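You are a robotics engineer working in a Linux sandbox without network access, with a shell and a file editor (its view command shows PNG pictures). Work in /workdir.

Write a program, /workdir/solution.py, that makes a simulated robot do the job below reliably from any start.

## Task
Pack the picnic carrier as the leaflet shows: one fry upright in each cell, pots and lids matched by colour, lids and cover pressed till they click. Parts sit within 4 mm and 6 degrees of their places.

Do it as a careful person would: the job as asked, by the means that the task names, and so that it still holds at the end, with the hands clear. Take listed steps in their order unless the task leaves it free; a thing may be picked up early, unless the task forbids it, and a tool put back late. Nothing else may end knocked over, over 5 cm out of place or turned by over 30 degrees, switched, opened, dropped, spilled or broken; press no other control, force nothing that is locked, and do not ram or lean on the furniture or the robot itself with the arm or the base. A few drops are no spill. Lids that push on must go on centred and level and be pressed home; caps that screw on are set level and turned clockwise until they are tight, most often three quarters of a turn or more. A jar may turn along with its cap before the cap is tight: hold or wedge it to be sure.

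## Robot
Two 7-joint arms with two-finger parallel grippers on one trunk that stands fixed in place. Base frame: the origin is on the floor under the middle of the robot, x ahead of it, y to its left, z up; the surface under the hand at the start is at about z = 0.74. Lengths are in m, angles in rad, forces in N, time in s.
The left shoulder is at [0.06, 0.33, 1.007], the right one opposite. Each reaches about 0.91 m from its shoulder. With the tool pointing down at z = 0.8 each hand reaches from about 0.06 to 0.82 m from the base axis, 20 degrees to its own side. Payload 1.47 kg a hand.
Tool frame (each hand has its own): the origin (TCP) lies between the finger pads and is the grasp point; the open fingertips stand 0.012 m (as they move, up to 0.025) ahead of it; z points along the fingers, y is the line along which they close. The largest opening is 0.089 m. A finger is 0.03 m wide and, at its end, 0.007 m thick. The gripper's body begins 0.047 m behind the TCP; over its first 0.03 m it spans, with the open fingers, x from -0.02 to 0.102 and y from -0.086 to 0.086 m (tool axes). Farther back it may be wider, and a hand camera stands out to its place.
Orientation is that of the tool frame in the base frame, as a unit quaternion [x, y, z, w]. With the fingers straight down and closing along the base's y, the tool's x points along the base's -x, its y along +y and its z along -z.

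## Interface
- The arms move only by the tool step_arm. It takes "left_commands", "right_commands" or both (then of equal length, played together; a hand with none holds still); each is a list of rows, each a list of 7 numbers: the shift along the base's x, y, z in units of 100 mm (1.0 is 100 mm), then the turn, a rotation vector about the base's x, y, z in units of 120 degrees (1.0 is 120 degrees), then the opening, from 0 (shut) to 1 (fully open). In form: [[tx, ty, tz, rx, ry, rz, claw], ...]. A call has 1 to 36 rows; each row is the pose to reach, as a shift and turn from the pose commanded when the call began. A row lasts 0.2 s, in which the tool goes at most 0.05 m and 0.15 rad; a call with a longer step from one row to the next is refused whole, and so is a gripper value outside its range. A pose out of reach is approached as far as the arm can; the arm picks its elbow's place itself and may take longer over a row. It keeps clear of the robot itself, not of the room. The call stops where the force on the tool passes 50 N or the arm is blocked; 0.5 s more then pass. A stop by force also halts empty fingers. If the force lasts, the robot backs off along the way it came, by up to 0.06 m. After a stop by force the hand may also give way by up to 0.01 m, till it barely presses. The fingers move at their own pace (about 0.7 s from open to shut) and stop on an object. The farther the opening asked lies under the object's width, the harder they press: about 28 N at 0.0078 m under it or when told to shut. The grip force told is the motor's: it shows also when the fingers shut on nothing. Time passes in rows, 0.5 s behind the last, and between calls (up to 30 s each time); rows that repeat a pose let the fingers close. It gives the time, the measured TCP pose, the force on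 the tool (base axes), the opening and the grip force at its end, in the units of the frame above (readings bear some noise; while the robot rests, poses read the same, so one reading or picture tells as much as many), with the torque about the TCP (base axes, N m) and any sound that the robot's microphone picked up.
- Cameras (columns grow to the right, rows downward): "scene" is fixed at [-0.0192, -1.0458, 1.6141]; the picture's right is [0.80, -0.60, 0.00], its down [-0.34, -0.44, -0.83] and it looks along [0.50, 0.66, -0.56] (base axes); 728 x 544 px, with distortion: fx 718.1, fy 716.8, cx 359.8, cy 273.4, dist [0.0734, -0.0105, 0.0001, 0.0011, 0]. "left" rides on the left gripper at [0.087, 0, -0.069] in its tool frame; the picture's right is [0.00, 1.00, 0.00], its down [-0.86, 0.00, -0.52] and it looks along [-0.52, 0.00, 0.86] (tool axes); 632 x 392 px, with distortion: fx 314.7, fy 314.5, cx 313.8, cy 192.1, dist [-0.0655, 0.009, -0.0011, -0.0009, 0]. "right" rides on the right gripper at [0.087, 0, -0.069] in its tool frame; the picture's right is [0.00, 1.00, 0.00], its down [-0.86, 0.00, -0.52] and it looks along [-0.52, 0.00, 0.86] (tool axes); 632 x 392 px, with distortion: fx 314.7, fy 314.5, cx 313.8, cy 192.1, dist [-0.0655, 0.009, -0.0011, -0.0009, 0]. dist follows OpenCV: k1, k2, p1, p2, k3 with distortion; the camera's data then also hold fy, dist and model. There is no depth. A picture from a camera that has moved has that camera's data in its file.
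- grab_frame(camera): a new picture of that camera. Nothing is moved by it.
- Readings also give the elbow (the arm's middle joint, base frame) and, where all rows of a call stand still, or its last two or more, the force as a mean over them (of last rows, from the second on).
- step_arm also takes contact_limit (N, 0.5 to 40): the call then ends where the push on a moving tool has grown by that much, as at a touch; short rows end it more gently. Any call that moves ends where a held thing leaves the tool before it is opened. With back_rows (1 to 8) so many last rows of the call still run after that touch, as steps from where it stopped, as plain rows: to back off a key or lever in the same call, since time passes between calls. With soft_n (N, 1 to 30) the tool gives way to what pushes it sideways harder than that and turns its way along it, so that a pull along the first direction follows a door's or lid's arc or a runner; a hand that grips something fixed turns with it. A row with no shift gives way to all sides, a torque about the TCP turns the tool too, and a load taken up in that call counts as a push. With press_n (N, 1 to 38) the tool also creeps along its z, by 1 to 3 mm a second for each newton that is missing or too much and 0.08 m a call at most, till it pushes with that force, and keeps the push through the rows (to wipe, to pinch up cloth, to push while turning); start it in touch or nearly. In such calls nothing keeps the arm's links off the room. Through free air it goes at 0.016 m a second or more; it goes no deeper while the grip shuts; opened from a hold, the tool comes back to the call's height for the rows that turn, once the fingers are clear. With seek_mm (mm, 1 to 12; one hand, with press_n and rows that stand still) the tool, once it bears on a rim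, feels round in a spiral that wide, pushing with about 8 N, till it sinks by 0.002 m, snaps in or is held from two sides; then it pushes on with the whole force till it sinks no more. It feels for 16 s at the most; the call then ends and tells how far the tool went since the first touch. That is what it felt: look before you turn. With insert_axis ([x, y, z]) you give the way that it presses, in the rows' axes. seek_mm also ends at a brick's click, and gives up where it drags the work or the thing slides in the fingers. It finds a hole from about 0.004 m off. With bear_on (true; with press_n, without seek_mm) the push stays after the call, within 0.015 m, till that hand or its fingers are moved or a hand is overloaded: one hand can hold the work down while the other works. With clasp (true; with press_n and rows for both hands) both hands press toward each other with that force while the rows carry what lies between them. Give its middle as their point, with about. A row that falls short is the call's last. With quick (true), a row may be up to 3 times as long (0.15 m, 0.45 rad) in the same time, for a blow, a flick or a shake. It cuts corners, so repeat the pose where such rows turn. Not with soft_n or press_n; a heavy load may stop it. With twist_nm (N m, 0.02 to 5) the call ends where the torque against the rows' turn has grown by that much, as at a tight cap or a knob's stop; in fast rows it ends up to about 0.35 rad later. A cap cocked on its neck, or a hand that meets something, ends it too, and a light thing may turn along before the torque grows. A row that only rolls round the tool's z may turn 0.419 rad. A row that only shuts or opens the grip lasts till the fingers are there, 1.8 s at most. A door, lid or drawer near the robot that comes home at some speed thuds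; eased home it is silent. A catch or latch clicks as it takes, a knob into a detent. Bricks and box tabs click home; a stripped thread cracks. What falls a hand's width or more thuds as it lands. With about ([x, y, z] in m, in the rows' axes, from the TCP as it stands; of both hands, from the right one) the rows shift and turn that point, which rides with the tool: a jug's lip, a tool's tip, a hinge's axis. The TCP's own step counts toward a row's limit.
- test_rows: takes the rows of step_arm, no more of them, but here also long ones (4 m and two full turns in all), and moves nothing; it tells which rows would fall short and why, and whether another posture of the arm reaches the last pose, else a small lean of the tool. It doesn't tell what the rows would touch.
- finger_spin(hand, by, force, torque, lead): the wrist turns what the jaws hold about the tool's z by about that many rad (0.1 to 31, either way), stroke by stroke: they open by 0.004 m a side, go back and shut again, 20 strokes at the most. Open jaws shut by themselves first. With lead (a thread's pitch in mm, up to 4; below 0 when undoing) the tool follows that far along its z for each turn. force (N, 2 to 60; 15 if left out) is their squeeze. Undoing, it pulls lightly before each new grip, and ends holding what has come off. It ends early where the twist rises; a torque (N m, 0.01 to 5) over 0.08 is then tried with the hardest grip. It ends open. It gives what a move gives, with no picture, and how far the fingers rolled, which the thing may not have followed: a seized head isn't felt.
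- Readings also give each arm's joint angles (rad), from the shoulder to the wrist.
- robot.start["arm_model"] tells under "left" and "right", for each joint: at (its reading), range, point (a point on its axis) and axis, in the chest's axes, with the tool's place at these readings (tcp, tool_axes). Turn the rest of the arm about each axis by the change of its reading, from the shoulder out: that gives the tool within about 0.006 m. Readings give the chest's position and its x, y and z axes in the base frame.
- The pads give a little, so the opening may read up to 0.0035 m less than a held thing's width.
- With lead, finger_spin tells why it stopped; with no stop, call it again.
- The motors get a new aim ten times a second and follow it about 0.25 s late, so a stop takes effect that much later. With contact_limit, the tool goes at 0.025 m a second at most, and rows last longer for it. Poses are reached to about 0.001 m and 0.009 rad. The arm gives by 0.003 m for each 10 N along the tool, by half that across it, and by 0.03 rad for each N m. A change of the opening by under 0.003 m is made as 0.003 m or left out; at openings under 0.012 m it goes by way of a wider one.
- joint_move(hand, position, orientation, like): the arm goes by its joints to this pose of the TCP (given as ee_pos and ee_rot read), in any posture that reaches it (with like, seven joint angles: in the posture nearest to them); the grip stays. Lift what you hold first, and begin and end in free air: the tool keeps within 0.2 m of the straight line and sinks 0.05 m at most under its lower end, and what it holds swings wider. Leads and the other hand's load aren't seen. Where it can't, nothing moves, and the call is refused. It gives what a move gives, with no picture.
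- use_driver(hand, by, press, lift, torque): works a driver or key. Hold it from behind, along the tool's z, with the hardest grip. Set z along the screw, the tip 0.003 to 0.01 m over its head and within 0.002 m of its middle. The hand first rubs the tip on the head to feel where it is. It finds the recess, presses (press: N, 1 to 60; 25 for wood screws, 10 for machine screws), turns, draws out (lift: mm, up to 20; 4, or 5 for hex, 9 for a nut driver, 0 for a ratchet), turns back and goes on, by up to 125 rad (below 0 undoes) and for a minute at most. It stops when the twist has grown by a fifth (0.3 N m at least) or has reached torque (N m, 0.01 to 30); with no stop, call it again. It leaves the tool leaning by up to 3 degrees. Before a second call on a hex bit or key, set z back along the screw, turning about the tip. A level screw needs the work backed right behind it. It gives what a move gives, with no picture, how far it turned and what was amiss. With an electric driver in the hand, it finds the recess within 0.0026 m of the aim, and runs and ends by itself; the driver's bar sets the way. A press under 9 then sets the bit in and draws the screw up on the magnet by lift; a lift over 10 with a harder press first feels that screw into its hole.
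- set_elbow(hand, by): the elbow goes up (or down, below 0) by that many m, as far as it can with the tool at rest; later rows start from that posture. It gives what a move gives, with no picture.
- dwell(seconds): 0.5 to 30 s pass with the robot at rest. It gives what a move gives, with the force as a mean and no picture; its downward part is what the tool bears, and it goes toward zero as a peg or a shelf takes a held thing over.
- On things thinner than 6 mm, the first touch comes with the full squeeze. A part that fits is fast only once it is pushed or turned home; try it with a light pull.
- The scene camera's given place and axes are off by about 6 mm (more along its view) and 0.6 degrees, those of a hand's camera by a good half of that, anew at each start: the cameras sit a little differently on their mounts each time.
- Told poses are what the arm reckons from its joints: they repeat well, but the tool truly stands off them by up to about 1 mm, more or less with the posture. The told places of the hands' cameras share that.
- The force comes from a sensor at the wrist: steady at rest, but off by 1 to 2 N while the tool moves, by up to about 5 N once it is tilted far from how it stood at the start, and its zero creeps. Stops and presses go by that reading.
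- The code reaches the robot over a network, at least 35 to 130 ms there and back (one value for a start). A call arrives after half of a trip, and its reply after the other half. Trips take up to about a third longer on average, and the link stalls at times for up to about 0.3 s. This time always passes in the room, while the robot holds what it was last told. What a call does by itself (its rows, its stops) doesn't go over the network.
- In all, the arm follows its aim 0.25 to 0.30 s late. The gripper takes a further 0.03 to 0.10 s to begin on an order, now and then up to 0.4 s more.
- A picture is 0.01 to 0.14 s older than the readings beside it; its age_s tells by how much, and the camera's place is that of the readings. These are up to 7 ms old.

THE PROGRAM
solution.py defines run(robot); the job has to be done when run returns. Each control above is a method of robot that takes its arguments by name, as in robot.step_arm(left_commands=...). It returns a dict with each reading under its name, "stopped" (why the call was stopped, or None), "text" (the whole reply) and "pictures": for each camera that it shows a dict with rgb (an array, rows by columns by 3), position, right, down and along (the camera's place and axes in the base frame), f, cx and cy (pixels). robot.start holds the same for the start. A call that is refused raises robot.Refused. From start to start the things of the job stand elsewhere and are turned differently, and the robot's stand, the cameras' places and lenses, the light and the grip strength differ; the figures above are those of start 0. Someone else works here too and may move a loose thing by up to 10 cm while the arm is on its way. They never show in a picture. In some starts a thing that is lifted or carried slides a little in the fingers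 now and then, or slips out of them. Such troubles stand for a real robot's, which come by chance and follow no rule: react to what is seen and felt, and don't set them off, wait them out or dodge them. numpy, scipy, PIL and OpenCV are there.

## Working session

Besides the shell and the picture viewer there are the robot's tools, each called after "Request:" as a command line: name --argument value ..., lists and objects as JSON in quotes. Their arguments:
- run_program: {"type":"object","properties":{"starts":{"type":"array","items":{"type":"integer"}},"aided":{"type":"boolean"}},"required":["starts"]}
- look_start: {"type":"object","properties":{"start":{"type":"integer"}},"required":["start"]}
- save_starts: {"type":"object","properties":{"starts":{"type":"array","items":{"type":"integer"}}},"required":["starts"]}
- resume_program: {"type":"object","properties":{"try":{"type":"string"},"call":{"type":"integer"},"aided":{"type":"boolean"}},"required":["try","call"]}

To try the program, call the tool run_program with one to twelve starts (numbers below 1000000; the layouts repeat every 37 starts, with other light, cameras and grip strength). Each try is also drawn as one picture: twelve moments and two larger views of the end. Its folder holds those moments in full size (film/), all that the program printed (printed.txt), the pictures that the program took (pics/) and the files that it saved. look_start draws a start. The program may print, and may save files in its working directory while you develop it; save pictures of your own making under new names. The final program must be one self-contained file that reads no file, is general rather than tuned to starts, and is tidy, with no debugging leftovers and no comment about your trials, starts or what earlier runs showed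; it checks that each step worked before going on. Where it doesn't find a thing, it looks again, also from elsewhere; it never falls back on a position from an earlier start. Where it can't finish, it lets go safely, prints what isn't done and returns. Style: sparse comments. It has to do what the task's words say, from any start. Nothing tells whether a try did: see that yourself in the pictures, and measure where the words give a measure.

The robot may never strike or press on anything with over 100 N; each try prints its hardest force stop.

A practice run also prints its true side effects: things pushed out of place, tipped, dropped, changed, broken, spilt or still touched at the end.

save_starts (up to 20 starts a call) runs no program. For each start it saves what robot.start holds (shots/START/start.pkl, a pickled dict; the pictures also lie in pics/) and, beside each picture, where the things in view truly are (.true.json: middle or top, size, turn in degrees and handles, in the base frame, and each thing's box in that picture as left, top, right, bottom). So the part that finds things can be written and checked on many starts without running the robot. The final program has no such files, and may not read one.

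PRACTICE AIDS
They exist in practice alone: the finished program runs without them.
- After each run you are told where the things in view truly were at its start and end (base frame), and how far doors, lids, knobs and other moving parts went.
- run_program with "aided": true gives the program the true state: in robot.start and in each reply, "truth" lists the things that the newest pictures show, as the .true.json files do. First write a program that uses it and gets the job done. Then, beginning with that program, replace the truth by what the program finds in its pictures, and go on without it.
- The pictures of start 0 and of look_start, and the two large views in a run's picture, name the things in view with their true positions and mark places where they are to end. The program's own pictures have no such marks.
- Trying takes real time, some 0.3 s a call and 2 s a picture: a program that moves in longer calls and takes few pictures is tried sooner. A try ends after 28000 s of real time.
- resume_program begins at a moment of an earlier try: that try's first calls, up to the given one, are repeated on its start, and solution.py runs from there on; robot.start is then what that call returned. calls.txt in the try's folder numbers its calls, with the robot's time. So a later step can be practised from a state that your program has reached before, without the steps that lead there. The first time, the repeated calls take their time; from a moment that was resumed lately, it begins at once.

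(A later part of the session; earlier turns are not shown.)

```bash
cd /workdir && ls && wc -l src/*.py
```

```text
dev
log.txt
pics
runs
shots
solution.py
src
start0
tmp
  313 src/10_geometry.py
  458 src/20_vision.py
  179 src/30_arm.py
  219 src/40_plan.py
  265 src/50_scene.py
  553 src/60_job.py
 1987 total
```

```bash
cd /workdir && cat src/60_job.py
```

```text
# ---------------------------------------------------------------- the job

def cloud_of(arm):
    """Points on the hand and on what it holds, in the tool frame."""
    cloud = [*hand(round(arm.width), 2), hand(round(arm.width if arm.load else arm.wish), 2)[0]]
    if arm.load:
        low, high = arm.load.shape.centre - arm.load.shape.half, arm.load.shape.centre + arm.load.shape.half
        box = [(low[0], high[0], low[1], high[1], z) for z in (low[2], high[2])]
        cloud.append(apply(arm.load.local, skin(box, 9)))
    return np.vstack(cloud)


def over(T, other):
    """T at the height of another pose."""
    return shifted(T, z=other[2, 3] - T[2, 3])


class Job(Scene):
    def __init__(self, robot):
        super().__init__()
        self.arms = [Arm(robot, "left"), Arm(robot, "right")]
        self.active = None

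    # moving

    def use(self, arm):
        if self.active is not arm:
            self.park()
        self.active = arm

    def handy(self, point):
        """Put the arm to use that is best placed to look at a point."""
        arm = min(self.arms, key=lambda a: (not a.load, norm(point - a.shoulder) - 80 * (a is self.active)))
        self.use(arm)
        return arm

    def park(self):
        if arm := self.active:
            with suppress(Trouble):
                self.travel(arm, arm.rest)
            with suppress(Trouble):
                arm.unwind()
            self.active = None

    def retreat(self):
        if arm := self.active:
            with suppress(Trouble):
                self.back_off(arm, min(25, TABLE + 250 - arm.T[2, 3]))
            if arm.twisted:
                self.park()

    @contextmanager
    def attempt(self):
        """After a mishap in the block, tell of it and get clear."""
        try:
            yield
        except Trouble as trouble:
            print(trouble)
            self.retreat()

    def forgive(self):
        for arm in self.arms:
            arm.shunned.clear()

    def clear_of(self, arm, T):
        """The pose T, raised until the hand and its load are clear of everything."""
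        relief = self.relief(arm.load)
        for _ in range(2):
            T = arm.within_reach(shifted(T, z=max(relief.rise(T, cloud_of(arm), 12) + 12, 0)), 4)
        return T

    def rise(self, arm):
        clear = self.clear_of(arm, arm.T)
        if clear[2, 3] > arm.T[2, 3] + 2:
            arm.go(arm.within_reach(shifted(arm.T, z=min(40, clear[2, 3] - arm.T[2, 3])), 2), clear, step=20)

    def travel(self, arm, goal):
        """Rise clear of everything and move over it to a clear pose at or above the goal."""
        self.rise(arm)
        goal, cruise = self.clear_of(arm, goal), TABLE + (20 if arm.load else 115)
        if gap(arm.T, goal) > 3:
            arm.go(*route(arm, goal, self.relief(arm.load), cloud_of(arm), cruise), step=30 if arm.load else 45)

    def descend(self, arm, T, touch, slow=6):
        """Go straight down to T until something is touched; returns how far short of T the tool stopped."""
        height = max(arm.T[2, 3] - T[2, 3], 0)
        if gap(arm.T, over(T, arm.T)) > 3:
            arm.go(arm.within_reach(over(T, arm.T), 1), step=20)
        heights = [height, *np.arange(height, slow, -5), *np.arange(min(slow, height), 0, -2), 0]
        arm.go(*(arm.within_reach(shifted(T, z=h), 1) for h in heights), step=8, touch=touch)
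        return arm.T[2, 3] - T[2, 3]

    def back_off(self, arm, height):
        arm.go(arm.within_reach(shifted(arm.T, z=height), 1), step=12)

    # looking

    def look(self, arm):
        """A picture, without the haze of the clear cover once that lies between the camera and the base."""
        return arm.look(0.35 * (self.cover.carrier is not None))

    def sweep_table(self, shift=0):
        self.park()
        views = []
        for arm in self.arms:
            for x, y in (540, 380), (720, 350), (720, 40), (540, 70):
                T = tool(0, 0, 0, 0, 31)
                point = np.array([x - shift, (y + 2 * shift) * arm.sign, TABLE])
                arm.go(arm.within_reach(shifted(T, *(point - apply(T @ arm.camera, [0, 0, 410])))))
                views.append(arm.look())
            arm.grey = table_grey(views[-4:]) if arm.grey is None else arm.grey
            arm.go(arm.rest)
            arm.unwind()
        return views

    def survey(self):
        for arm in self.arms[::-1]:
            arm.go(shifted(arm.T, z=max(1050 - arm.T[2, 3], 0)), arm.rest)
            arm.unwind()
        views = self.sweep_table()
        if not self.find(self.base, views, WORKSPACE):
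            views += self.sweep_table(50)
            if not self.find(self.base, views, WORKSPACE):
                raise Trouble("the base is not to be seen")
        self.find(self.leaflet, views, WORKSPACE)
        for arm in self.arms:
            self.use(arm)
            close = []
            for bearing, lean, distance, aside in ((110, 0, 250, 70), (20, 20, 300, -120), (0, 10, 300, 120),
                                                   (-80, 0, 230, -60), (-145, 0, 280, 0)):
                self.travel(arm, arm.aiming(self.base.centre, arm.sign * bearing, lean, distance, arm.sign * aside))
                close.append(arm.look())
            self.base.put(calibrate(arm, close, self.base.T))
        for view in views:
            view.cache.clear()
        self.find(self.leaflet, views, WORKSPACE)
        if self.find_all(views):
            views += self.sweep_table(50)
            for thing in self.find_all(views):
                if thing.T is None and thing.glimpse is not None:
                    self.find_all(self.circle(thing.glimpse))
                thing.last = self.base.centre
        self.chart(views)

    def circle(self, point, distance=280, arm=None):
        """Pictures of a point from three sides."""
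        arm, views = arm or self.handy(point), []
        for bearing in sorted((-100, 0, 100), reverse=bool(arm.bearing(arm.T) > 0)):
            self.travel(arm, arm.aiming(np.r_[point[:2], TABLE + 20], bearing, 0 if bearing else 5, distance))
            if not arm.load and arm.wish < SPAN:
                arm.grip(SPAN)
            views.append(self.look(arm))
        return views

    def recover(self, thing):
        """Find a thing near where it was last, else anywhere, else near where it showed faintly from afar."""
        def found(views, area):
            self.update(views, thing.last)
            return self.relocate(thing, views, area)

        def near(point):
            return point is not None and found(self.circle(point, RANDOM.uniform(250, 290)), around(point, 190))

        self.forgive()
        if not (near(thing.last) or found(self.sweep_table(RANDOM.uniform(0, 50)), WORKSPACE) or near(thing.glimpse)):
            raise Trouble(f"the {thing.name} is not to be seen")

    def check_home(self, home, view):
        """Refit what a thing is to go into."""
        whole = self.base if home.rides(self.base) else home
        if not self.follow(whole, [view]):
            if not self.follow(whole, self.circle(whole.centre, 330)):
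                raise Trouble(f"the {whole.name} is not to be seen")
        elif home is not whole:
            self.refit(home, [view], 2.8, 1.2, 0.7)

    def check_upright(self, fry, arm):
        """Whether a fry is seen standing, from straight above."""
        for bearing in 0, 30, -30:
            centre = fry.centre
            T = tool(0, 0, 0, np.degrees(arm.azimuth(centre)) + bearing, 20)
            self.travel(arm, shifted(T, *centre + 185 * UP - (T @ arm.camera)[:3, 3]))
            view = arm.look()
            if fry.seat is not None:
                self.check_home(fry.home, view)
            if norm(fry.centre - centre) < 10 and self.stands(fry, view):
                return True
        return False

    def check_grip(self, arm, view):
        """Refit the held thing, which may have slid in the fingers; returns whether it is seen there."""
        def refit(*spread):
            return fit(thing.shape, start, [view], self.others(thing), freedom(*spread))

        thing, start = arm.load, arm.T @ arm.grasp
        if thing.shape is FRY:
            axes = np.c_[np.cross(arm.T[:3, 1], start[:3, 2]), arm.T[:3, 1], start[:3, 2]]
            T, q = refit((0.5, 0.5, 4), (4, 0, 0), axes, apply(start, FRY.centre) - apply(arm.T, (0, 0, 20)))
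        else:
            T, q = refit((1.3, 0.6, 1.3), (0.6, 1.5, 0.6), arm.T)
            slid, better = refit((12, 0.6, 12), (0.6, 22, 0.6), arm.T) if q < 0.7 else (T, q)
            if better > max(q + 0.22, 0.45):
                T, q, arm.grasp = slid, better, inv(arm.T) @ slid
        thing.put(T if q > 0.3 else start, arm)
        return q > 0.3 or thing.shape is not FRY

    # handling

    def choose(self, thing):
        """The best way to move a thing: home if it can be, else to where it can be gripped anew."""
        arms = {arm: 0.8 * (arm is not self.active) for arm in self.arms}
        relief, starts, goals = self.relief(thing), self.starts(thing), self.goals(thing)
        racked = thing.carrier is self.rack
        goals += [] if racked else self.slots(thing)
        best = best_plan(arms, thing.shape, starts, goals, relief)
        least = best.cost - 8
        for spot in (self.slots(thing) if racked else self.parking(thing)) if least > 10 else ():
            there = best_plan(arms, thing.shape, starts, [spot], relief)
            if there.cost < least and apart(thing.shape, spot.pose, thing.T) > 15:
                onward = best_plan(arms, thing.shape, variants(thing.shape, [spot]), goals, relief).cost
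                aimless = 100 + angle(spot.pose[:3, 2], goals[0].pose[:3, 2]) + 20 * RANDOM.random()
                if there.cost + min(onward, aimless) < least:
                    best, least = there, there.cost + min(onward, aimless)
        if best.arm is None:
            if thing.seat is None:
                self.drag(thing)
            raise Trouble(f"no grip on the {thing.name}")
        return best

    @staticmethod
    def vantage(thing, T):
        """A pose behind a grip from which the camera sees the thing well."""
        if T[2, 0] < -0.1 or T[2, 0] > 0.6:
            T = tool(*thing.centre, heading(T), 30 * (T[2, 0] > 0))
        return T @ pose(z=apply(inv(T), thing.centre)[2] - 55 - 1.1 * thing.shape.radius)

    def study(self, thing, arm, vantage):
        """Look at a thing from close by; returns whether it was where it was thought to be."""
        views, before = [], thing.T
        standing = thing.shape is FRY and abs(before[2, 2]) > 0.98
        if standing and self.check_upright(thing, arm):
            return True
        if standing or thing.askew:
            views += self.circle(thing.centre, 200, arm)
        elif thing.carrier is self.rack:
            self.travel(arm, min((vantage @ pose(y=y) for y in (-75, 75)), key=lambda T: -arm.slack(T)))
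            views.append(arm.look())
        self.travel(arm, vantage)
        views.append(arm.look())
        self.update(views, arm.T[:3, 3])
        if thing.seat is not None:
            self.check_home(thing.home, views[-1])
        elif not self.follow(thing, views):
            thing.lose()
            raise Trouble(f"the {thing.name} is not where it was")
        elif thing.last is not None:
            self.turn_over(thing, views)
        return apart(thing.shape, before, thing.T) < 12

    def take(self, thing, choose):
        """Look at a thing and grip it by the plan that choose gives."""
        seen = None
        for attempt in range(8):
            plan = choose(thing)
            arm, pick, place = plan.arm, plan.pick.tool, plan.place.tool
            if attempt == 0 and arm.twisted:
                self.park()
            self.use(arm)
            self.rise(arm)
            vantage, lifted, lowering = (arm.within_reach(T, 4) for T in (
                self.vantage(thing, pick), shifted(pick, z=60), shifted(place, z=60)))
            if not arm.can(vantage, lifted, pick, lifted, lowering, place):
                arm.shunned.append(place if arm.can(vantage, lifted, pick) else pick)
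                if arm.twisted:
                    self.park()
                continue
            arm.wish = plan.pick.opening
            if seen is arm:
                break
            seen = arm if self.study(thing, arm, vantage) else None
        else:
            raise Trouble(f"no way to the {thing.name}")
        self.travel(arm, pick)
        if self.descend(arm, pick, 5, 2) > 2:
            arm.shunned.append(pick)
            raise Trouble(f"something is in the way of the {thing.name}")
        if thing.shape in DIVIDERS and plan.width > 10:
            # Feel for what it lies on, and leave room for the tips to advance as they close.
            self.descend(arm, shifted(pick, z=-9), 2, 9)
            self.back_off(arm, (tip_depth(arm.width) - tip_depth(plan.width)) * pick[2, 2] - 0.7)
        arm.grip(0)
        if not max(plan.width - 4.5, 0.45 * plan.width) < arm.width < plan.width + 4.5:
            arm.grip(plan.pick.opening)
            arm.shunned.append(pick)
            if thing.seat is None:
                thing.lose()
            raise Trouble(f"the grip on the {thing.name} missed")
        return plan

    def lift(self, thing):
        """Pick a thing up; returns the spot that it is meant for."""
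        plan = self.take(thing, self.choose)
        arm, start = plan.arm, plan.pick.spot.pose if thing.seat is None else thing.T
        leaving = start[:3, 2] if thing.carrier is self.rack and start[2, 2] > 0.9 else UP
        arm.load, arm.hold, arm.origin = thing, plan.width, plan.pick
        arm.grasp = inv(over(plan.pick.tool, arm.T)) @ start
        thing.put(arm.T @ arm.grasp, arm)
        arm.go(arm.within_reach(shifted(arm.T, *16 * leaving), 1), step=8)
        return plan.place.spot

    def placing(self, arm, spots):
        """How to bring the held thing to one of the spots, or just over it, with the grip as it is."""
        held = arm.load.local
        if arm.load.shape is FRY:
            # Let go from a slanting hand, a fry lands a little farther along the fingers.
            held = shifted(held, *1.9 * (UP - held[:3, 2] * held[2, 2]))
        grips, relief = Grips(arm.width, inv(held)[None], None), self.relief(arm.load)
        for z in 0, 2, 4, 7:
            raised = [spot._replace(pose=shifted(spot.pose, z=z), drop=spot.drop + z) for spot in spots]
            if (stop := Stops(arm, None, grips, raised, relief, NARROW).best(0)).tool is not None:
                break
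        return stop

    def release(self, arm, opening, T, carrier=None, seat=None):
        thing, arm.load = arm.load, None
        thing.put(T, carrier, seat)
        arm.grip(opening)
        if thing is self.cover:
            arm.go(arm.within_reach(arm.T @ pose(z=-35), 1), step=12)

    def set_down(self, arm, spot=None):
        """Put the held thing down: at the given spot, else at a free one, else where it came from."""
        thing = arm.load
        others = (variants(thing.shape, spots) for spots in (self.slots(thing), self.parking(thing)))
        for spots in filter(None, [spot and [spot], *others]):
            if thing.shape in DIVIDERS and abs(spots[0].pose[2, 1]) < 0.5:
                if self.insert(arm, self.rack, spots, 17):
                    return
            elif (stop := self.placing(arm, spots)).tool is not None:
                break
        else:
            stop = arm.origin
        self.travel(arm, stop.tool)
        self.descend(arm, shifted(stop.tool, z=-6), 3, 14)
        self.release(arm, stop.opening, shifted(stop.spot.pose, z=-stop.spot.drop))
        if stop is arm.origin:
            thing.lose()

    def hover(self, arm, home, spots, entry, checked):
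        """Bring the held thing just over one of the spots in a home's frame, by sight; returns the stop, or None."""
        stop = self.placing(arm, carried(home.T, spots))
        for _ in range(6):
            if stop.tool is None:
                break
            chosen = carried(inv(home.T), [stop.spot])
            if gap(arm.T, over(stop.tool, arm.T), 100) > 8:
                self.travel(arm, stop.tool)
            low = shifted(stop.tool, z=entry - stop.spot.drop)
            if arm.T[2, 3] > low[2, 3] + 12 and checked:
                self.descend(arm, low, 5, 0)
            view = self.look(arm)
            if not self.check_grip(arm, view):
                break
            self.check_home(home, view)
            stop, checked = self.placing(arm, carried(home.T, chosen)), True
            if stop.tool is None:
                stop = self.placing(arm, carried(home.T, spots))
            elif gap(arm.T, over(stop.tool, arm.T), 100) < 8 and arm.T[2, 3] < low[2, 3] + 14:
                return stop
        return None

    def insert(self, arm, home, spots, entry):
        """Put the held thing into a home, starting from a height over one of the spots; returns whether it went in."""
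        thing, spots = arm.load, carried(inv(home.T), spots)
        tries = (0, 0), (0, 0), (1.5, 0), (-1.5, 0), (0, 1.5), (0, -1.5), (3.2, 0), (-3.2, 0)
        if home is self.rack:
            tries = [(0, y) for y in (0, 1.2, -1.2, 2.4, -2.4, 3.6, -3.6)]
        for k, (x, y) in enumerate(tries[:1 if thing.shape is FRY else None]):
            if (stop := self.hover(arm, home, spots, entry, k > 0)) is None:
                break
            across, drop = (home.T if home is self.rack else stop.tool)[:2, 1], stop.spot.drop
            target = shifted(stop.tool, *(y * across + x * across[::-1] * (-1, 1)), -3)
            short = self.descend(arm, target, 4) - 3
            if short + drop < np.clip(entry - 15, 7, 30) or short < 2:
                self.release(arm, stop.opening, shifted(stop.spot.pose, z=-drop), home, stop.spot.seat)
                return True
            self.back_off(arm, max(entry - drop - short, 6))
        return False

    def move(self, thing):
        """Carry a thing home, or to where it can be gripped anew; returns whether it is home."""
        spot = None if thing.carrier in self.arms else self.lift(thing)
        self.use(thing.carrier)
        for arm in self.arms:
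            arm.clicks = 0
        if spot and spot.seat is None:
            self.set_down(self.active, spot)
        elif not self.insert(self.active, thing.home, variants(thing.shape, self.goals(thing)), thing.entry):
            self.set_down(self.active)
        return thing.seat is not None

    def touch(self, thing, spots, force):
        """Bear on one of the spots on a thing with shut fingers; returns the arm and its pose just clear of there."""
        relief, stops = self.relief(thing), []
        for arm in self.arms:
            options = Stops(arm, None, POKES, spots, relief, [0])
            stops += [(options.best(g), POKES.costs[g] + 6 * (arm is not self.active), arm)
                      for g in np.argsort(options.bounds + POKES.costs)[:6]]
        stop, _, arm = min(stops, key=lambda s: s[0].cost + s[1])
        if stop.tool is None:
            raise Trouble(f"the {thing.name} cannot be reached")
        self.use(arm)
        self.travel(arm, shifted(stop.tool, z=thing.drops[-1] + 8))
        arm.grip(0)
        self.descend(arm, shifted(stop.tool, z=-6 - force), force, force + 10)
        return arm, stop.tool

    def press(self, thing, force):
        """Press on the middle of a thing's top; returns how far above its seat it stayed, roughly."""
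        arm, clear = self.touch(thing, [Spot(thing.T @ pose(z=2 * thing.shape.half[2]))], force)
        proud = arm.T[2, 3] - clear[2, 3] + 3
        arm.go(arm.within_reach(shifted(clear, z=10), 1), step=10)
        return proud

    def drag(self, thing):
        """Slide a thing that cannot be gripped toward open space, with the fingertips on its top."""
        own = Relief([(thing.shape, thing.T)], np.float32(0)).maps[0]
        points = np.c_[np.argwhere(own) + CORNER, own[own > 0]][::11]
        taken = ~self.bare | (self.relief(thing).maps[0] > apply(thing.T, thing.shape.corners)[:, 2].min() + 4)
        room = cv2.distanceTransform((~taken).astype(np.uint8), cv2.DIST_L2, 5)
        shift = max(slides(points, taken, 130) or 15 * SIDES,
                    key=lambda s: np.minimum(room[cells_of(points + s)], 70).mean() - 0.1 * norm(s) + RANDOM.random())
        spots = [Spot(pose(*p), norm(p - thing.centre) / 8) for p in points[::len(points) // 40 + 1]]
        try:
            arm, _ = self.touch(thing, spots, 3)
            start = shifted(arm.T, z=-2)
            arm.go(start, arm.within_reach(shifted(start, *shift)), step=5, touch=12)
            thing.put(shifted(thing.T, *(arm.T - start)[:3, 3]))
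        finally:
            thing.lose()

    def fasten(self, thing):
        """Press a thing home if it needs that; returns whether it is."""
        if thing.shape is SHORT:
            return any(self.press(thing, force) < 2.5 for force in (6, 14))
        if thing not in (*self.lids, self.cover):
            return True
        for force in 24, 34:
            if self.press(thing, force) < -8 or any(arm.clicks for arm in self.arms):
                break
        return any(arm.clicks for arm in self.arms)

    def inspect(self, thing):
        """Whether pictures show a thing at its seat."""
        arm = self.active or self.handy(thing.centre)
        if thing.shape is FRY:
            return self.check_upright(thing, arm)
        self.travel(arm, self.vantage(thing, arm.T))
        view = self.look(arm)
        self.check_home(thing.home, view)
        if self.refit(thing, [view], 2, 2):
            return True
        views = self.circle(thing.centre, 220)
        return self.follow(self.base, views) and self.refit(thing, views, 2, 2, 0.25)

    def pack(self, thing):
        """Bring a thing home, whatever state it is in; returns whether that worked."""
        self.forgive()
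        for _ in range(12):
            with self.attempt():
                if thing.T is None:
                    self.recover(thing)
                if thing.seat is None and not self.move(thing):
                    continue
                if self.fasten(thing) and self.inspect(thing):
                    return True
                thing.lose()
                raise Trouble(f"the {thing.name} does not sit right")
        return False

    def straighten(self, fries):
        """Pack fries, and set anew those that stand off their places; returns whether all are packed."""
        for _ in range(3):
            if not all(self.pack(fry) for fry in fries):
                return False
            if not (astray := [fry for fry in fries if fry.astray()]):
                break
            for fry in astray:
                with self.attempt():
                    self.move(fry)
                if not self.pack(fry):
                    return False
        return True

    def draw_near(self):
        """Slide the carrier by its holder toward the arm that serves the rack, if it is at the end of its reach."""
        def slack(point):
            return arm.slack(tool(*point[:2], TABLE + 140, 0))

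        def choose(holder):
            arms = dict.fromkeys(self.arms, 0)
            plan = best_plan(arms, HOLDER, self.starts(holder), [Spot(holder.T)], self.relief(holder))
            if plan.arm is None:
                raise Trouble("no grip on the holder")
            return plan

        arm = min(self.arms, key=lambda a: norm(self.long.centre - a.shoulder))
        centre = self.holder.centre
        if slack(centre) > 12:
            return
        rim = apply(self.base.T, pieces(outline(91, 72, 0), 6)[:, :3])
        taken = ~self.bare | (self.relief(self.base).maps[12] > TABLE + 1)
        if shifts := [s for s in slides(rim, taken, 260) if slack(centre + s) > slack(centre) + 5]:
            shift = max(shifts, key=lambda s: min(slack(centre + s), 45) - 0.1 * norm(s))
            arm = self.take(self.holder, choose).arm
            start = arm.T
            try:
                arm.go(shifted(start, *shift), step=5, touch=18)
            finally:
                self.base.put(shifted(self.base.T, *(arm.T - start)[:3, 3]))
                arm.grip(arm.width + 10)
            self.inspect(self.holder)

    def work(self):
        """Pack the parts in the leaflet's order; returns those that are not done."""
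        todo = list(self.parts)
        try:
            self.survey()
            while todo:
                if todo[0] is self.long and self.long.T is not None:
                    with self.attempt():
                        self.draw_near()
                if todo[0].shape is FRY:
                    todo[:-1] = sorted(todo[:-1], key=lambda fry: np.inf if fry.T is None else fry.centre[0])
                if todo[0] is self.cover and not self.straighten(self.fries):
                    break
                if not (self.straighten(todo[:1]) if todo[0].shape is FRY else self.pack(todo[0])):
                    break
                todo.pop(0)
        except Exception as trouble:
            print(trouble)
        for arm in self.arms:
            if arm.load:
                self.use(arm)
                with suppress(Trouble):
                    self.set_down(arm)
        self.park()
        return todo or [fry for fry in self.fries if fry.astray(4, 6)]


def run(robot):
    left = Job(robot).work()
    print("not done: " + ", ".join(thing.name for thing in left) if left else "the carrier is packed")
```

```bash
cd /workdir && cat tmp/g1.py; python tmp/g1.py 037 2>&1 | tail -40
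```

```text
import glob,pickle,collections,numpy as np,sys,os
S=collections.defaultdict(list)
for r in sorted(g for p in sys.argv[1].split(',') for g in glob.glob('/workdir/runs/%s*'%p)):
    if not os.path.exists(r+'/dev.pkl'): continue
    best={}
    for f in pickle.load(open(r+'/dev.pkl','rb'))['fits']:
        if f['who']=='grip': best.setdefault((f['n'],f['shape']),[]).append(f['q'])
    for (n,s),q in best.items(): S[s].append((round(float(max(q)),2),round(float(q[0]),2),r[14:17]+'_'+r.split('start')[1],n))
for s,v in S.items(): v.sort(); print(s,len(v),'med %.2f'%v[len(v)//2][0],' '.join('%.2f/%.2f@%s:%d'%x for x in v[:6]))
print('slides'); 
for s,v in S.items(): print(s,' '.join('%.2f/%.2f@%s:%d'%x for x in v if x[0]>max(x[1]+.22,.45))[:300])
whitepot 7 med 0.77 0.66/0.66@037_38:81 0.68/0.55@037_39:104 0.71/0.71@037_42:80 0.77/0.77@037_46:81 0.81/0.81@037_45:83 0.85/0.85@037_44:82
purplepot 16 med 0.76 0.67/0.67@037_44:138 0.71/0.71@037_43:107 0.72/0.72@037_43:110 0.73/0.73@037_38:101 0.73/0.73@037_45:130 0.75/0.66@037_46:126
whitelid 9 med 0.72 0.54/0.50@037_38:180 0.57/0.57@037_46:173 0.66/0.64@037_39:189 0.68/0.57@037_44:200 0.72/0.68@037_43:249 0.76/0.76@037_42:162
purplelid 8 med 0.77 0.71/0.68@037_38:202 0.72/0.72@037_44:242 0.72/0.72@037_45:320 0.73/0.73@037_43:271 0.77/0.77@037_42:184 0.77/0.77@037_46:196
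yellowlid 8 med 0.74 0.46/0.46@037_43:326 0.71/0.71@037_44:264 0.71/0.71@037_45:343 0.73/0.73@037_46:218 0.74/0.74@037_39:233 0.75/0.75@037_38:228
SHAKER 14 med 0.73 0.06/0.05@037_46:253 0.06/0.05@037_46:256 0.06/0.06@037_46:250 0.18/0.07@037_46:247 0.19/0.07@037_46:244 0.21/0.06@037_46:241
ICE 16 med 0.73 0.59/0.59@037_39:277 0.61/0.57@037_44:307 0.65/0.65@037_38:275 0.68/0.67@037_39:274 0.69/0.67@037_47:255 0.69/0.69@037_44:304
HOLDER 16 med 0.81 0.74/0.74@037_43:419 0.75/0.75@037_38:294 0.75/0.75@037_43:416 0.78/0.78@037_45:420 0.78/0.78@037_45:423 0.80/0.80@037_38:297
LONG 8 med 0.80 0.75/0.75@037_39:357 0.75/0.75@037_46:454 0.77/0.77@037_42:298 0.77/0.77@037_44:439 0.80/0.80@037_47:299 0.81/0.81@037_43:444
SHORT 20 med 0.77 0.65/0.57@037_42:371 0.66/0.61@037_42:367 0.70/0.55@037_42:363 0.72/0.72@037_43:492 0.73/0.73@037_39:379 0.73/0.73@037_39:415
FRY 90 med 0.62 0.30/0.30@037_45:659 0.38/0.38@037_44:793 0.41/0.41@037_44:790 0.42/0.42@037_39:460 0.42/0.42@037_43:595 0.42/0.42@037_45:678
COVER 14 med 0.71 0.60/0.27@037_44:898 0.61/0.61@037_39:646 0.68/0.66@037_45:960 0.69/0.63@037_43:921 0.70/0.63@037_39:643 0.70/0.70@037_38:598
yellowpot 9 med 0.82 0.75/0.75@037_45:148 0.79/0.79@037_44:156 0.81/0.81@037_39:171 0.81/0.81@037_44:159 0.82/0.82@037_39:168 0.83/0.83@037_46:144
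slides
whitepot 
purplepot 
whitelid 0.82/0.17@037_45:291
purplelid 
yellowlid 
SHAKER 
ICE 
HOLDER 
LONG 
SHORT 
FRY 
COVER 0.60/0.27@037_44:898
yellowpot 
```

```bash
cd /workdir && cat src/50_scene.py
```

```text
# ---------------------------------------------------------------- the things on the table

WORKSPACE = 300, 1020, -650, 650
FOUND = 0.45
LEANS = [pose(pitch=tilt) @ pose(yaw=yaw) for tilt in (13, 26, 39) for yaw in (0, 45, 90, 135)]


class Thing:
    """A thing whose pose is kept relative to what carries it; seats are its places in its home's frame."""

    def __init__(self, name, shape, home=None, seats=(), entry=26, drops=(0,)):
        self.name, self.shape, self.home, self.seats, self.entry, self.drops = name, shape, home, seats, entry, drops
        self.carrier = self.local = self.seat = self.last = self.glimpse = None
        self.askew = False

    @property
    def T(self):
        if self.carrier is None:
            return self.local
        return None if (T := self.carrier.T) is None else T @ self.local

    @property
    def centre(self):
        return apply(self.T, self.shape.centre)

    def put(self, T, carrier=None, seat=None, askew=False):
        self.local = T if carrier is None else inv(carrier.T) @ T
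        self.carrier, self.seat, self.askew = carrier, seat, askew

    def lose(self):
        self.last = self.last if self.T is None else self.centre
        self.put(None)

    def place(self, seat):
        """Where it belongs in its home; a fry makes up for half of the holder's play in the base."""
        if self.shape is not FRY:
            return self.seats[seat]
        return shifted(self.seats[seat], *apply(inv(self.home.local), self.home.seats[0][:3, 3])[:2] / 2)

    def astray(self, shift=2.4, turn=4.5):
        """Whether a fry stands too far from its place, or too much turned."""
        off = inv(self.place(self.seat)) @ self.local
        return norm(off[:2, 3]) > shift or abs((heading(off) + 45) % 90 - 45) > turn

    def rides(self, other):
        return self is other or isinstance(self.carrier, Thing) and self.carrier.rides(other)


def around(point, reach):
    return point[0] - reach, point[0] + reach, point[1] - reach, point[1] + reach


class Scene:
    """Where everything is, as far as the pictures tell."""

    def __init__(self):
        self.base, self.leaflet = Thing("base", BASE), Thing("leaflet", LEAFLET)
        self.tray, self.rack = Thing("tray", TRAY), Thing("rack", RACK)
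        self.pots = [Thing(f"{c} pot", POTS[c], self.base, [pose(x, 37, 6)]) for c, x in RINGS.items()]
        self.lids = [Thing(f"{c} lid", LIDS[c], pot, [pose(z=34)], 14, [3]) for c, pot in zip(RINGS, self.pots)]
        self.shaker = Thing("shaker", SHAKER, self.base, [pose(53.5, -40.5, 6)])
        self.ice = Thing("ice pack", ICE, self.base, [pose(53.5, -3.5, 6)])
        self.holder = Thing("holder", HOLDER, self.base, [pose(-30, -27.5, 6)])
        self.long = Thing("long divider", LONG, self.holder, [pose(z=4)], 52)
        grooves = [pose(x, 0, 4, 90) for x in (-16.5, 16.5)]
        self.shorts = [Thing("short divider", SHORT, self.holder, grooves, 56, [10, 14, 18]) for _ in grooves]
        cells = [pose(x, y, 4) for x in (0, -33, 33) for y in (-16.5, 16.5)]
        self.fries = [Thing("fry", FRY, self.holder, cells, 57, [0, 4, 8]) for _ in cells]
        self.cover = Thing("cover", COVER, self.base, [pose(z=16)], 19, [2])
        self.parts = [*self.pots, *self.lids, self.shaker, self.ice, self.holder, self.long, *self.shorts,
                      *self.fries, self.cover]
        self.things = [self.base, self.leaflet, self.tray, self.rack, *self.parts]
        self.bare = self.clutter = np.zeros(CELLS, bool)

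    def others(self, thing=None):
        """Shapes and poses of everything but a thing and what it carries."""
        return [(t.shape, t.T) for t in self.things if t.T is not None and not t.rides(thing)]

    def model(self, thing):
        """A thing's shape with what sits firmly in it, and the loose things that it carries."""
        riders = [t for t in self.parts if t is not thing and t.T is not None and t.rides(thing)]
        firm = [t for t in riders if t.shape not in (FRY, *DIVIDERS)]
        shape = thing.shape.joined([(t.shape, inv(thing.T) @ t.T) for t in firm]) if firm else thing.shape
        return shape, [(t.shape, t.T) for t in riders if t not in firm]

    def relief(self, without=None):
        return Relief(self.others(without), np.float32(TABLE) + np.float32(100) * self.clutter)

    def find(self, thing, views, area, rests=None, floor=0.0, loose=False, beat=0.0):
        """Search an area for a thing; returns how well it was seen, or 0 if no better than beat."""
        shape, others = self.model(thing)[0], self.others(thing)
        if loose and shape in DIVIDERS:
            guesses = scatter(shape, views, others, area, self.relief(thing).maps[0] + 500 * ~self.bare)
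        else:
            stances = [shape.resting(rest, TABLE + floor) for rest in rests or shape.rests[:1]]
            guesses = hunches(shape, views, others, area, stances, self.bare)
        if area is WORKSPACE and shape is not LEAFLET:
            guesses = [T for T in guesses if table_around(shape, T, views, others) > 0.45]
        T, q = search(shape, views, others, guesses, loose)
        if area is WORKSPACE and q > 0:
            thing.glimpse = apply(T, shape.centre)
        if q < max(beat, 0.52 if thing is self.base else 0.36 if thing is self.cover else FOUND):
            return 0.0
        level = shape.resting(shape.levelled(T), TABLE)
        askew = loose and apart(shape, T, level) > 2.5
        thing.put(level if loose and not askew else T, askew=askew)
        return q

    def relocate(self, thing, views, area):
        """Search for a thing that may have fallen, onto the table, onto something else or into its place."""
        q = self.find(thing, views, area, thing.shape.rests)
        stances = thing.shape.rests + LEANS * (thing.shape in (HOLDER, COVER))
        for floor in [0] if thing.shape in DIVIDERS else (8, 22, 38, 54, 75) if q < 0.7 else ():
            q = self.find(thing, views, around(thing.last, 130), stances, floor, True, q + 0.05) or q
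        if q:
            self.turn_over(thing, views)
        places = [(spot.pose, thing.home, spot.seat) for spot in self.goals(thing, [0])]
        places += [(spot.pose, self.rack, None) for spot in self.slots(thing)]
        # The rim of the base looks like that of a seated cover.
        shape = HANDLE if thing is self.cover else thing.shape
        for place, carrier, seat in places:
            spread = freedom((3, 3, 4), (5, 5, 5 if shape.spin else 0))
            T, better = fit(shape, place, best_views(shape, place, views), self.others(thing), spread)
            if better > max(q, FOUND):
                q = better
                thing.put(T, carrier, seat if apart(shape, T, place) < 7 else None)
        return q

    def turn_over(self, thing, views):
        """Settle which way up a lid is: its closed side shows no edges within the rim."""
        def marks(T):
            return sum((t.support() - 0.1).sum() for t in traces(LID_FACE, T, facing, self.others(thing), 0))

        if thing in self.lids:
            eyes = [apply(inv(thing.T), view.T[:3, 3]) for view in views]
            facing = [view for view, eye in zip(views, eyes) if abs(eye[2]) > 0.4 * norm(eye)]
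            thing.put(min(thing.T, thing.T @ pose(z=12, roll=180), key=marks), askew=thing.askew)

    def find_all(self, views):
        """Look for everything that has no pose yet; returns what is still missing."""
        for thing in (self.leaflet, self.cover, self.tray, self.holder, self.rack, self.ice, self.shaker,
                      *self.pots, *self.lids):
            if thing.T is None:
                self.find(thing, views, WORKSPACE)
        for fry in self.fries if self.tray.T is not None else ():
            if fry.T is None and self.find(fry, views, around(self.tray.centre, 115), floor=12.5):
                fry.put(fry.T, self.tray)
        if self.long.T is None and self.rack.T is not None:
            def support(T):
                at = T @ pose(0, 40, 6)
                return fit(LONG, at, best_views(LONG, at, views), self.others(), freedom((0.3, 2, 1), (0, 0, 1), at))[1]

            self.rack.put(max((self.rack.T @ twin for twin in RACK.twins), key=support))
            for divider, y in zip((self.long, *self.shorts), SLOTS):
                divider.put(self.rack.T @ pose(0, y, 6), self.rack)
        return [thing for thing in self.things if thing.T is None]

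    def chart(self, views):
        """Map the bare table top, and what stands on it without being part of the job."""
        xs, ys = (CORNER[k] + np.arange(2, CELLS[k], 4) for k in (0, 1))
        grid = np.stack(np.meshgrid(xs, ys, TABLE, indexing="ij"), -1)[:, :, 0]
        plain = np.zeros(grid.shape[:2], bool)
        for view in views:
            uv = view.project(grid)
            plain |= (view.lookup(view.colour("table", 1), uv) > 128) & view.sees(uv)
        known = widen(Relief(self.others(), np.float32(0)).maps[12][2::4, 2::4], 5) > 0
        deep = np.nonzero(plain[:, abs(ys - self.base.T[1, 3]) < 300].mean(1) > 0.2)[0]
        wide = np.nonzero(plain[deep].mean(0) > 0.2)[0]
        top = np.zeros(plain.shape, np.uint8)
        top[deep[0] + 2:deep[-1], wide[0] + 2:wide[-1] - 2] = 1
        bare = top * cv2.morphologyEx((plain | known).astype(np.uint8), cv2.MORPH_CLOSE, np.ones((3, 3)))
        clutter = cv2.morphologyEx(top - bare, cv2.MORPH_OPEN, np.ones((7, 7)))
        self.bare, self.clutter = (np.kron(m, np.ones((4, 4), np.uint8)) > 0 for m in (bare, clutter))

    def refit(self, thing, views, shift=6.0, turn=4.0, least=0.8 * FOUND):
        """Adjust a thing's pose to the pictures; returns how well they show it there, or 0."""
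        (shape, loose), start = self.model(thing), thing.shape.levelled(thing.T)
        if thing.carrier is self.rack:
            start, spread = thing.T, freedom((3, 2, 0.5), (3, 0, 2), self.rack.T)
        elif thing.seat is not None:
            spread = freedom((shift, shift, 0), (0, 0, turn))
        elif thing.askew:
            start, spread = thing.T, freedom(shift, 2 * turn)
        else:
            spread = freedom((shift, shift, 0.8), (0.3, 0.3, turn))
            floor = TABLE + 12.5 * (thing.carrier is self.tray)
            if abs(apply(start, shape.corners)[:, 2].min() - floor) < 4:
                start = shape.resting(start, floor)
        T, q = fit(shape, start, views, self.others(thing) + loose, spread)
        if q < least:
            return 0.0
        thing.put(T, thing.carrier, thing.seat, thing.askew)
        return q

    def stands(self, fry, view):
        """Refit a fry to a picture from straight above; returns whether it shows the fry standing."""
        end, misfit = fry_end(view, pose(*fry.centre + 37 * UP))
        eye = view.T[:3, 3]
        beside = eye + (apply(end, circle(15.5, 0)) - eye) * 1.14
        spill = view.lookup(view.colour("gold", 1), view.project(beside)) * view.visible(beside, self.others(fry))
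        if misfit > 0.9 or spill.mean() > 0.22 * 255:
            return False
        fry.put(shifted(end, z=-75), fry.carrier, fry.seat)
        return True

    def shown(self, thing, views):
        """The largest share of a thing's outline that one of the pictures should show."""
        points = apply(thing.T, thing.shape.corners[thing.shape.corners[:, 2] > 2])
        return max(view.visible(points, self.others(thing)).mean() for view in views)

    def follow(self, thing, views):
        """Refit a thing, or find where on the table it has been slid to; returns how well it was seen, or 0."""
        q = self.refit(thing, views)
        if q > 0.52 or thing.askew or apply(thing.T, thing.shape.corners)[:, 2].min() > TABLE + 4:
            return q
        return self.find(thing, views, around(thing.centre, 125), [thing.shape.levelled(thing.T)], beat=q + 0.1) or q

    def update(self, views, point, reach=230):
        """Bring the things that stand on the table near a point up to date."""
        for thing in self.things:
            if thing.carrier is None and thing.T is not None and thing is not self.leaflet:
                if norm(thing.centre[:2] - point[:2]) < reach and self.shown(thing, views) > 0.7:
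                    self.follow(thing, views)

    def starts(self, thing):
        """Where a thing can be gripped; a divider in its rack gives way by tilting, a fallen fry by rolling."""
        T, spots = thing.T, [Spot(thing.T)]
        if thing.shape is FRY and thing.seat is not None:
            return [Spot(T @ pose(yaw=yaw), 5 * (yaw % 180 == 0)) for yaw in range(0, 360, 90)]
        if thing.carrier is self.rack and T[2, 2] > 0.9:
            spots = [Spot(T @ pose(z=44, roll=tilt) @ pose(z=-44), 3 * (tilt != 0) + (tilt / 5) ** 2)
                     for tilt in range(-24, 25, 4)]
        if thing.shape is FRY and thing.askew:
            spots.append(Spot(T @ pose(yaw=-np.degrees(np.arctan2(T[2, 0], T[2, 1])))))
        return variants(thing.shape, spots)

    def goals(self, thing, drops=None):
        """Where a thing may be let go in its home; the inner cells are best filled first."""
        taken = [other.seat for other in self.parts if other is not thing and other.seats is thing.seats]
        places = {k: thing.home.T @ thing.place(k) for k in range(len(thing.seats)) if k not in taken}
        return [Spot(shifted(T, z=drop), 0.08 * (drop - thing.drops[0]) + 0.8 * (k > 1), k, drop)
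                for k, T in places.items() for drop in drops or thing.drops]

    def slots(self, thing):
        """The places in the rack that are free for a thing."""
        free = [y for y in SLOTS if thing.shape in DIVIDERS and self.rack.T is not None
                and not intrudes(LONG, self.rack.T @ pose(0, y, 6), self.others(thing))]
        return [Spot(self.rack.T @ thing.shape.set_at(pose(pitch=pitch), 0, y, 6), 10 + abs(pitch) / 45)
                for y in free for pitch in (0, 90, -90, 180)]

    def parking(self, thing):
        """Where a thing can be put down on the table and gripped anew."""
        free = self.bare & (self.relief(thing).maps[0] < TABLE + 1)
        room = cv2.distanceTransform(free.astype(np.uint8), cv2.DIST_L2, 5)[::10, ::10] - thing.shape.radius
        xs, ys = np.meshgrid(*(CORNER[k] + np.arange(0, CELLS[k], 10) for k in (0, 1)), indexing="ij")
        spots = []
        for x, y in (thing.T[:2, 3], (500, 0)):
            merit = np.minimum(room, 70) - 0.15 * np.hypot(xs - x, ys - y) - 1e3 * (room < 14)
            i = np.unravel_index(merit.argmax(), merit.shape)
            for rest in thing.shape.rests if merit[i] > -500 else ():
                for yaw in range(0, 360, 45) if thing.shape.spin or abs(rest[2, 2]) < 0.5 else [0]:
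                    spots.append(Spot(thing.shape.set_at(pose(yaw=yaw) @ rest, xs[i], ys[i], TABLE)))
        return spots
```

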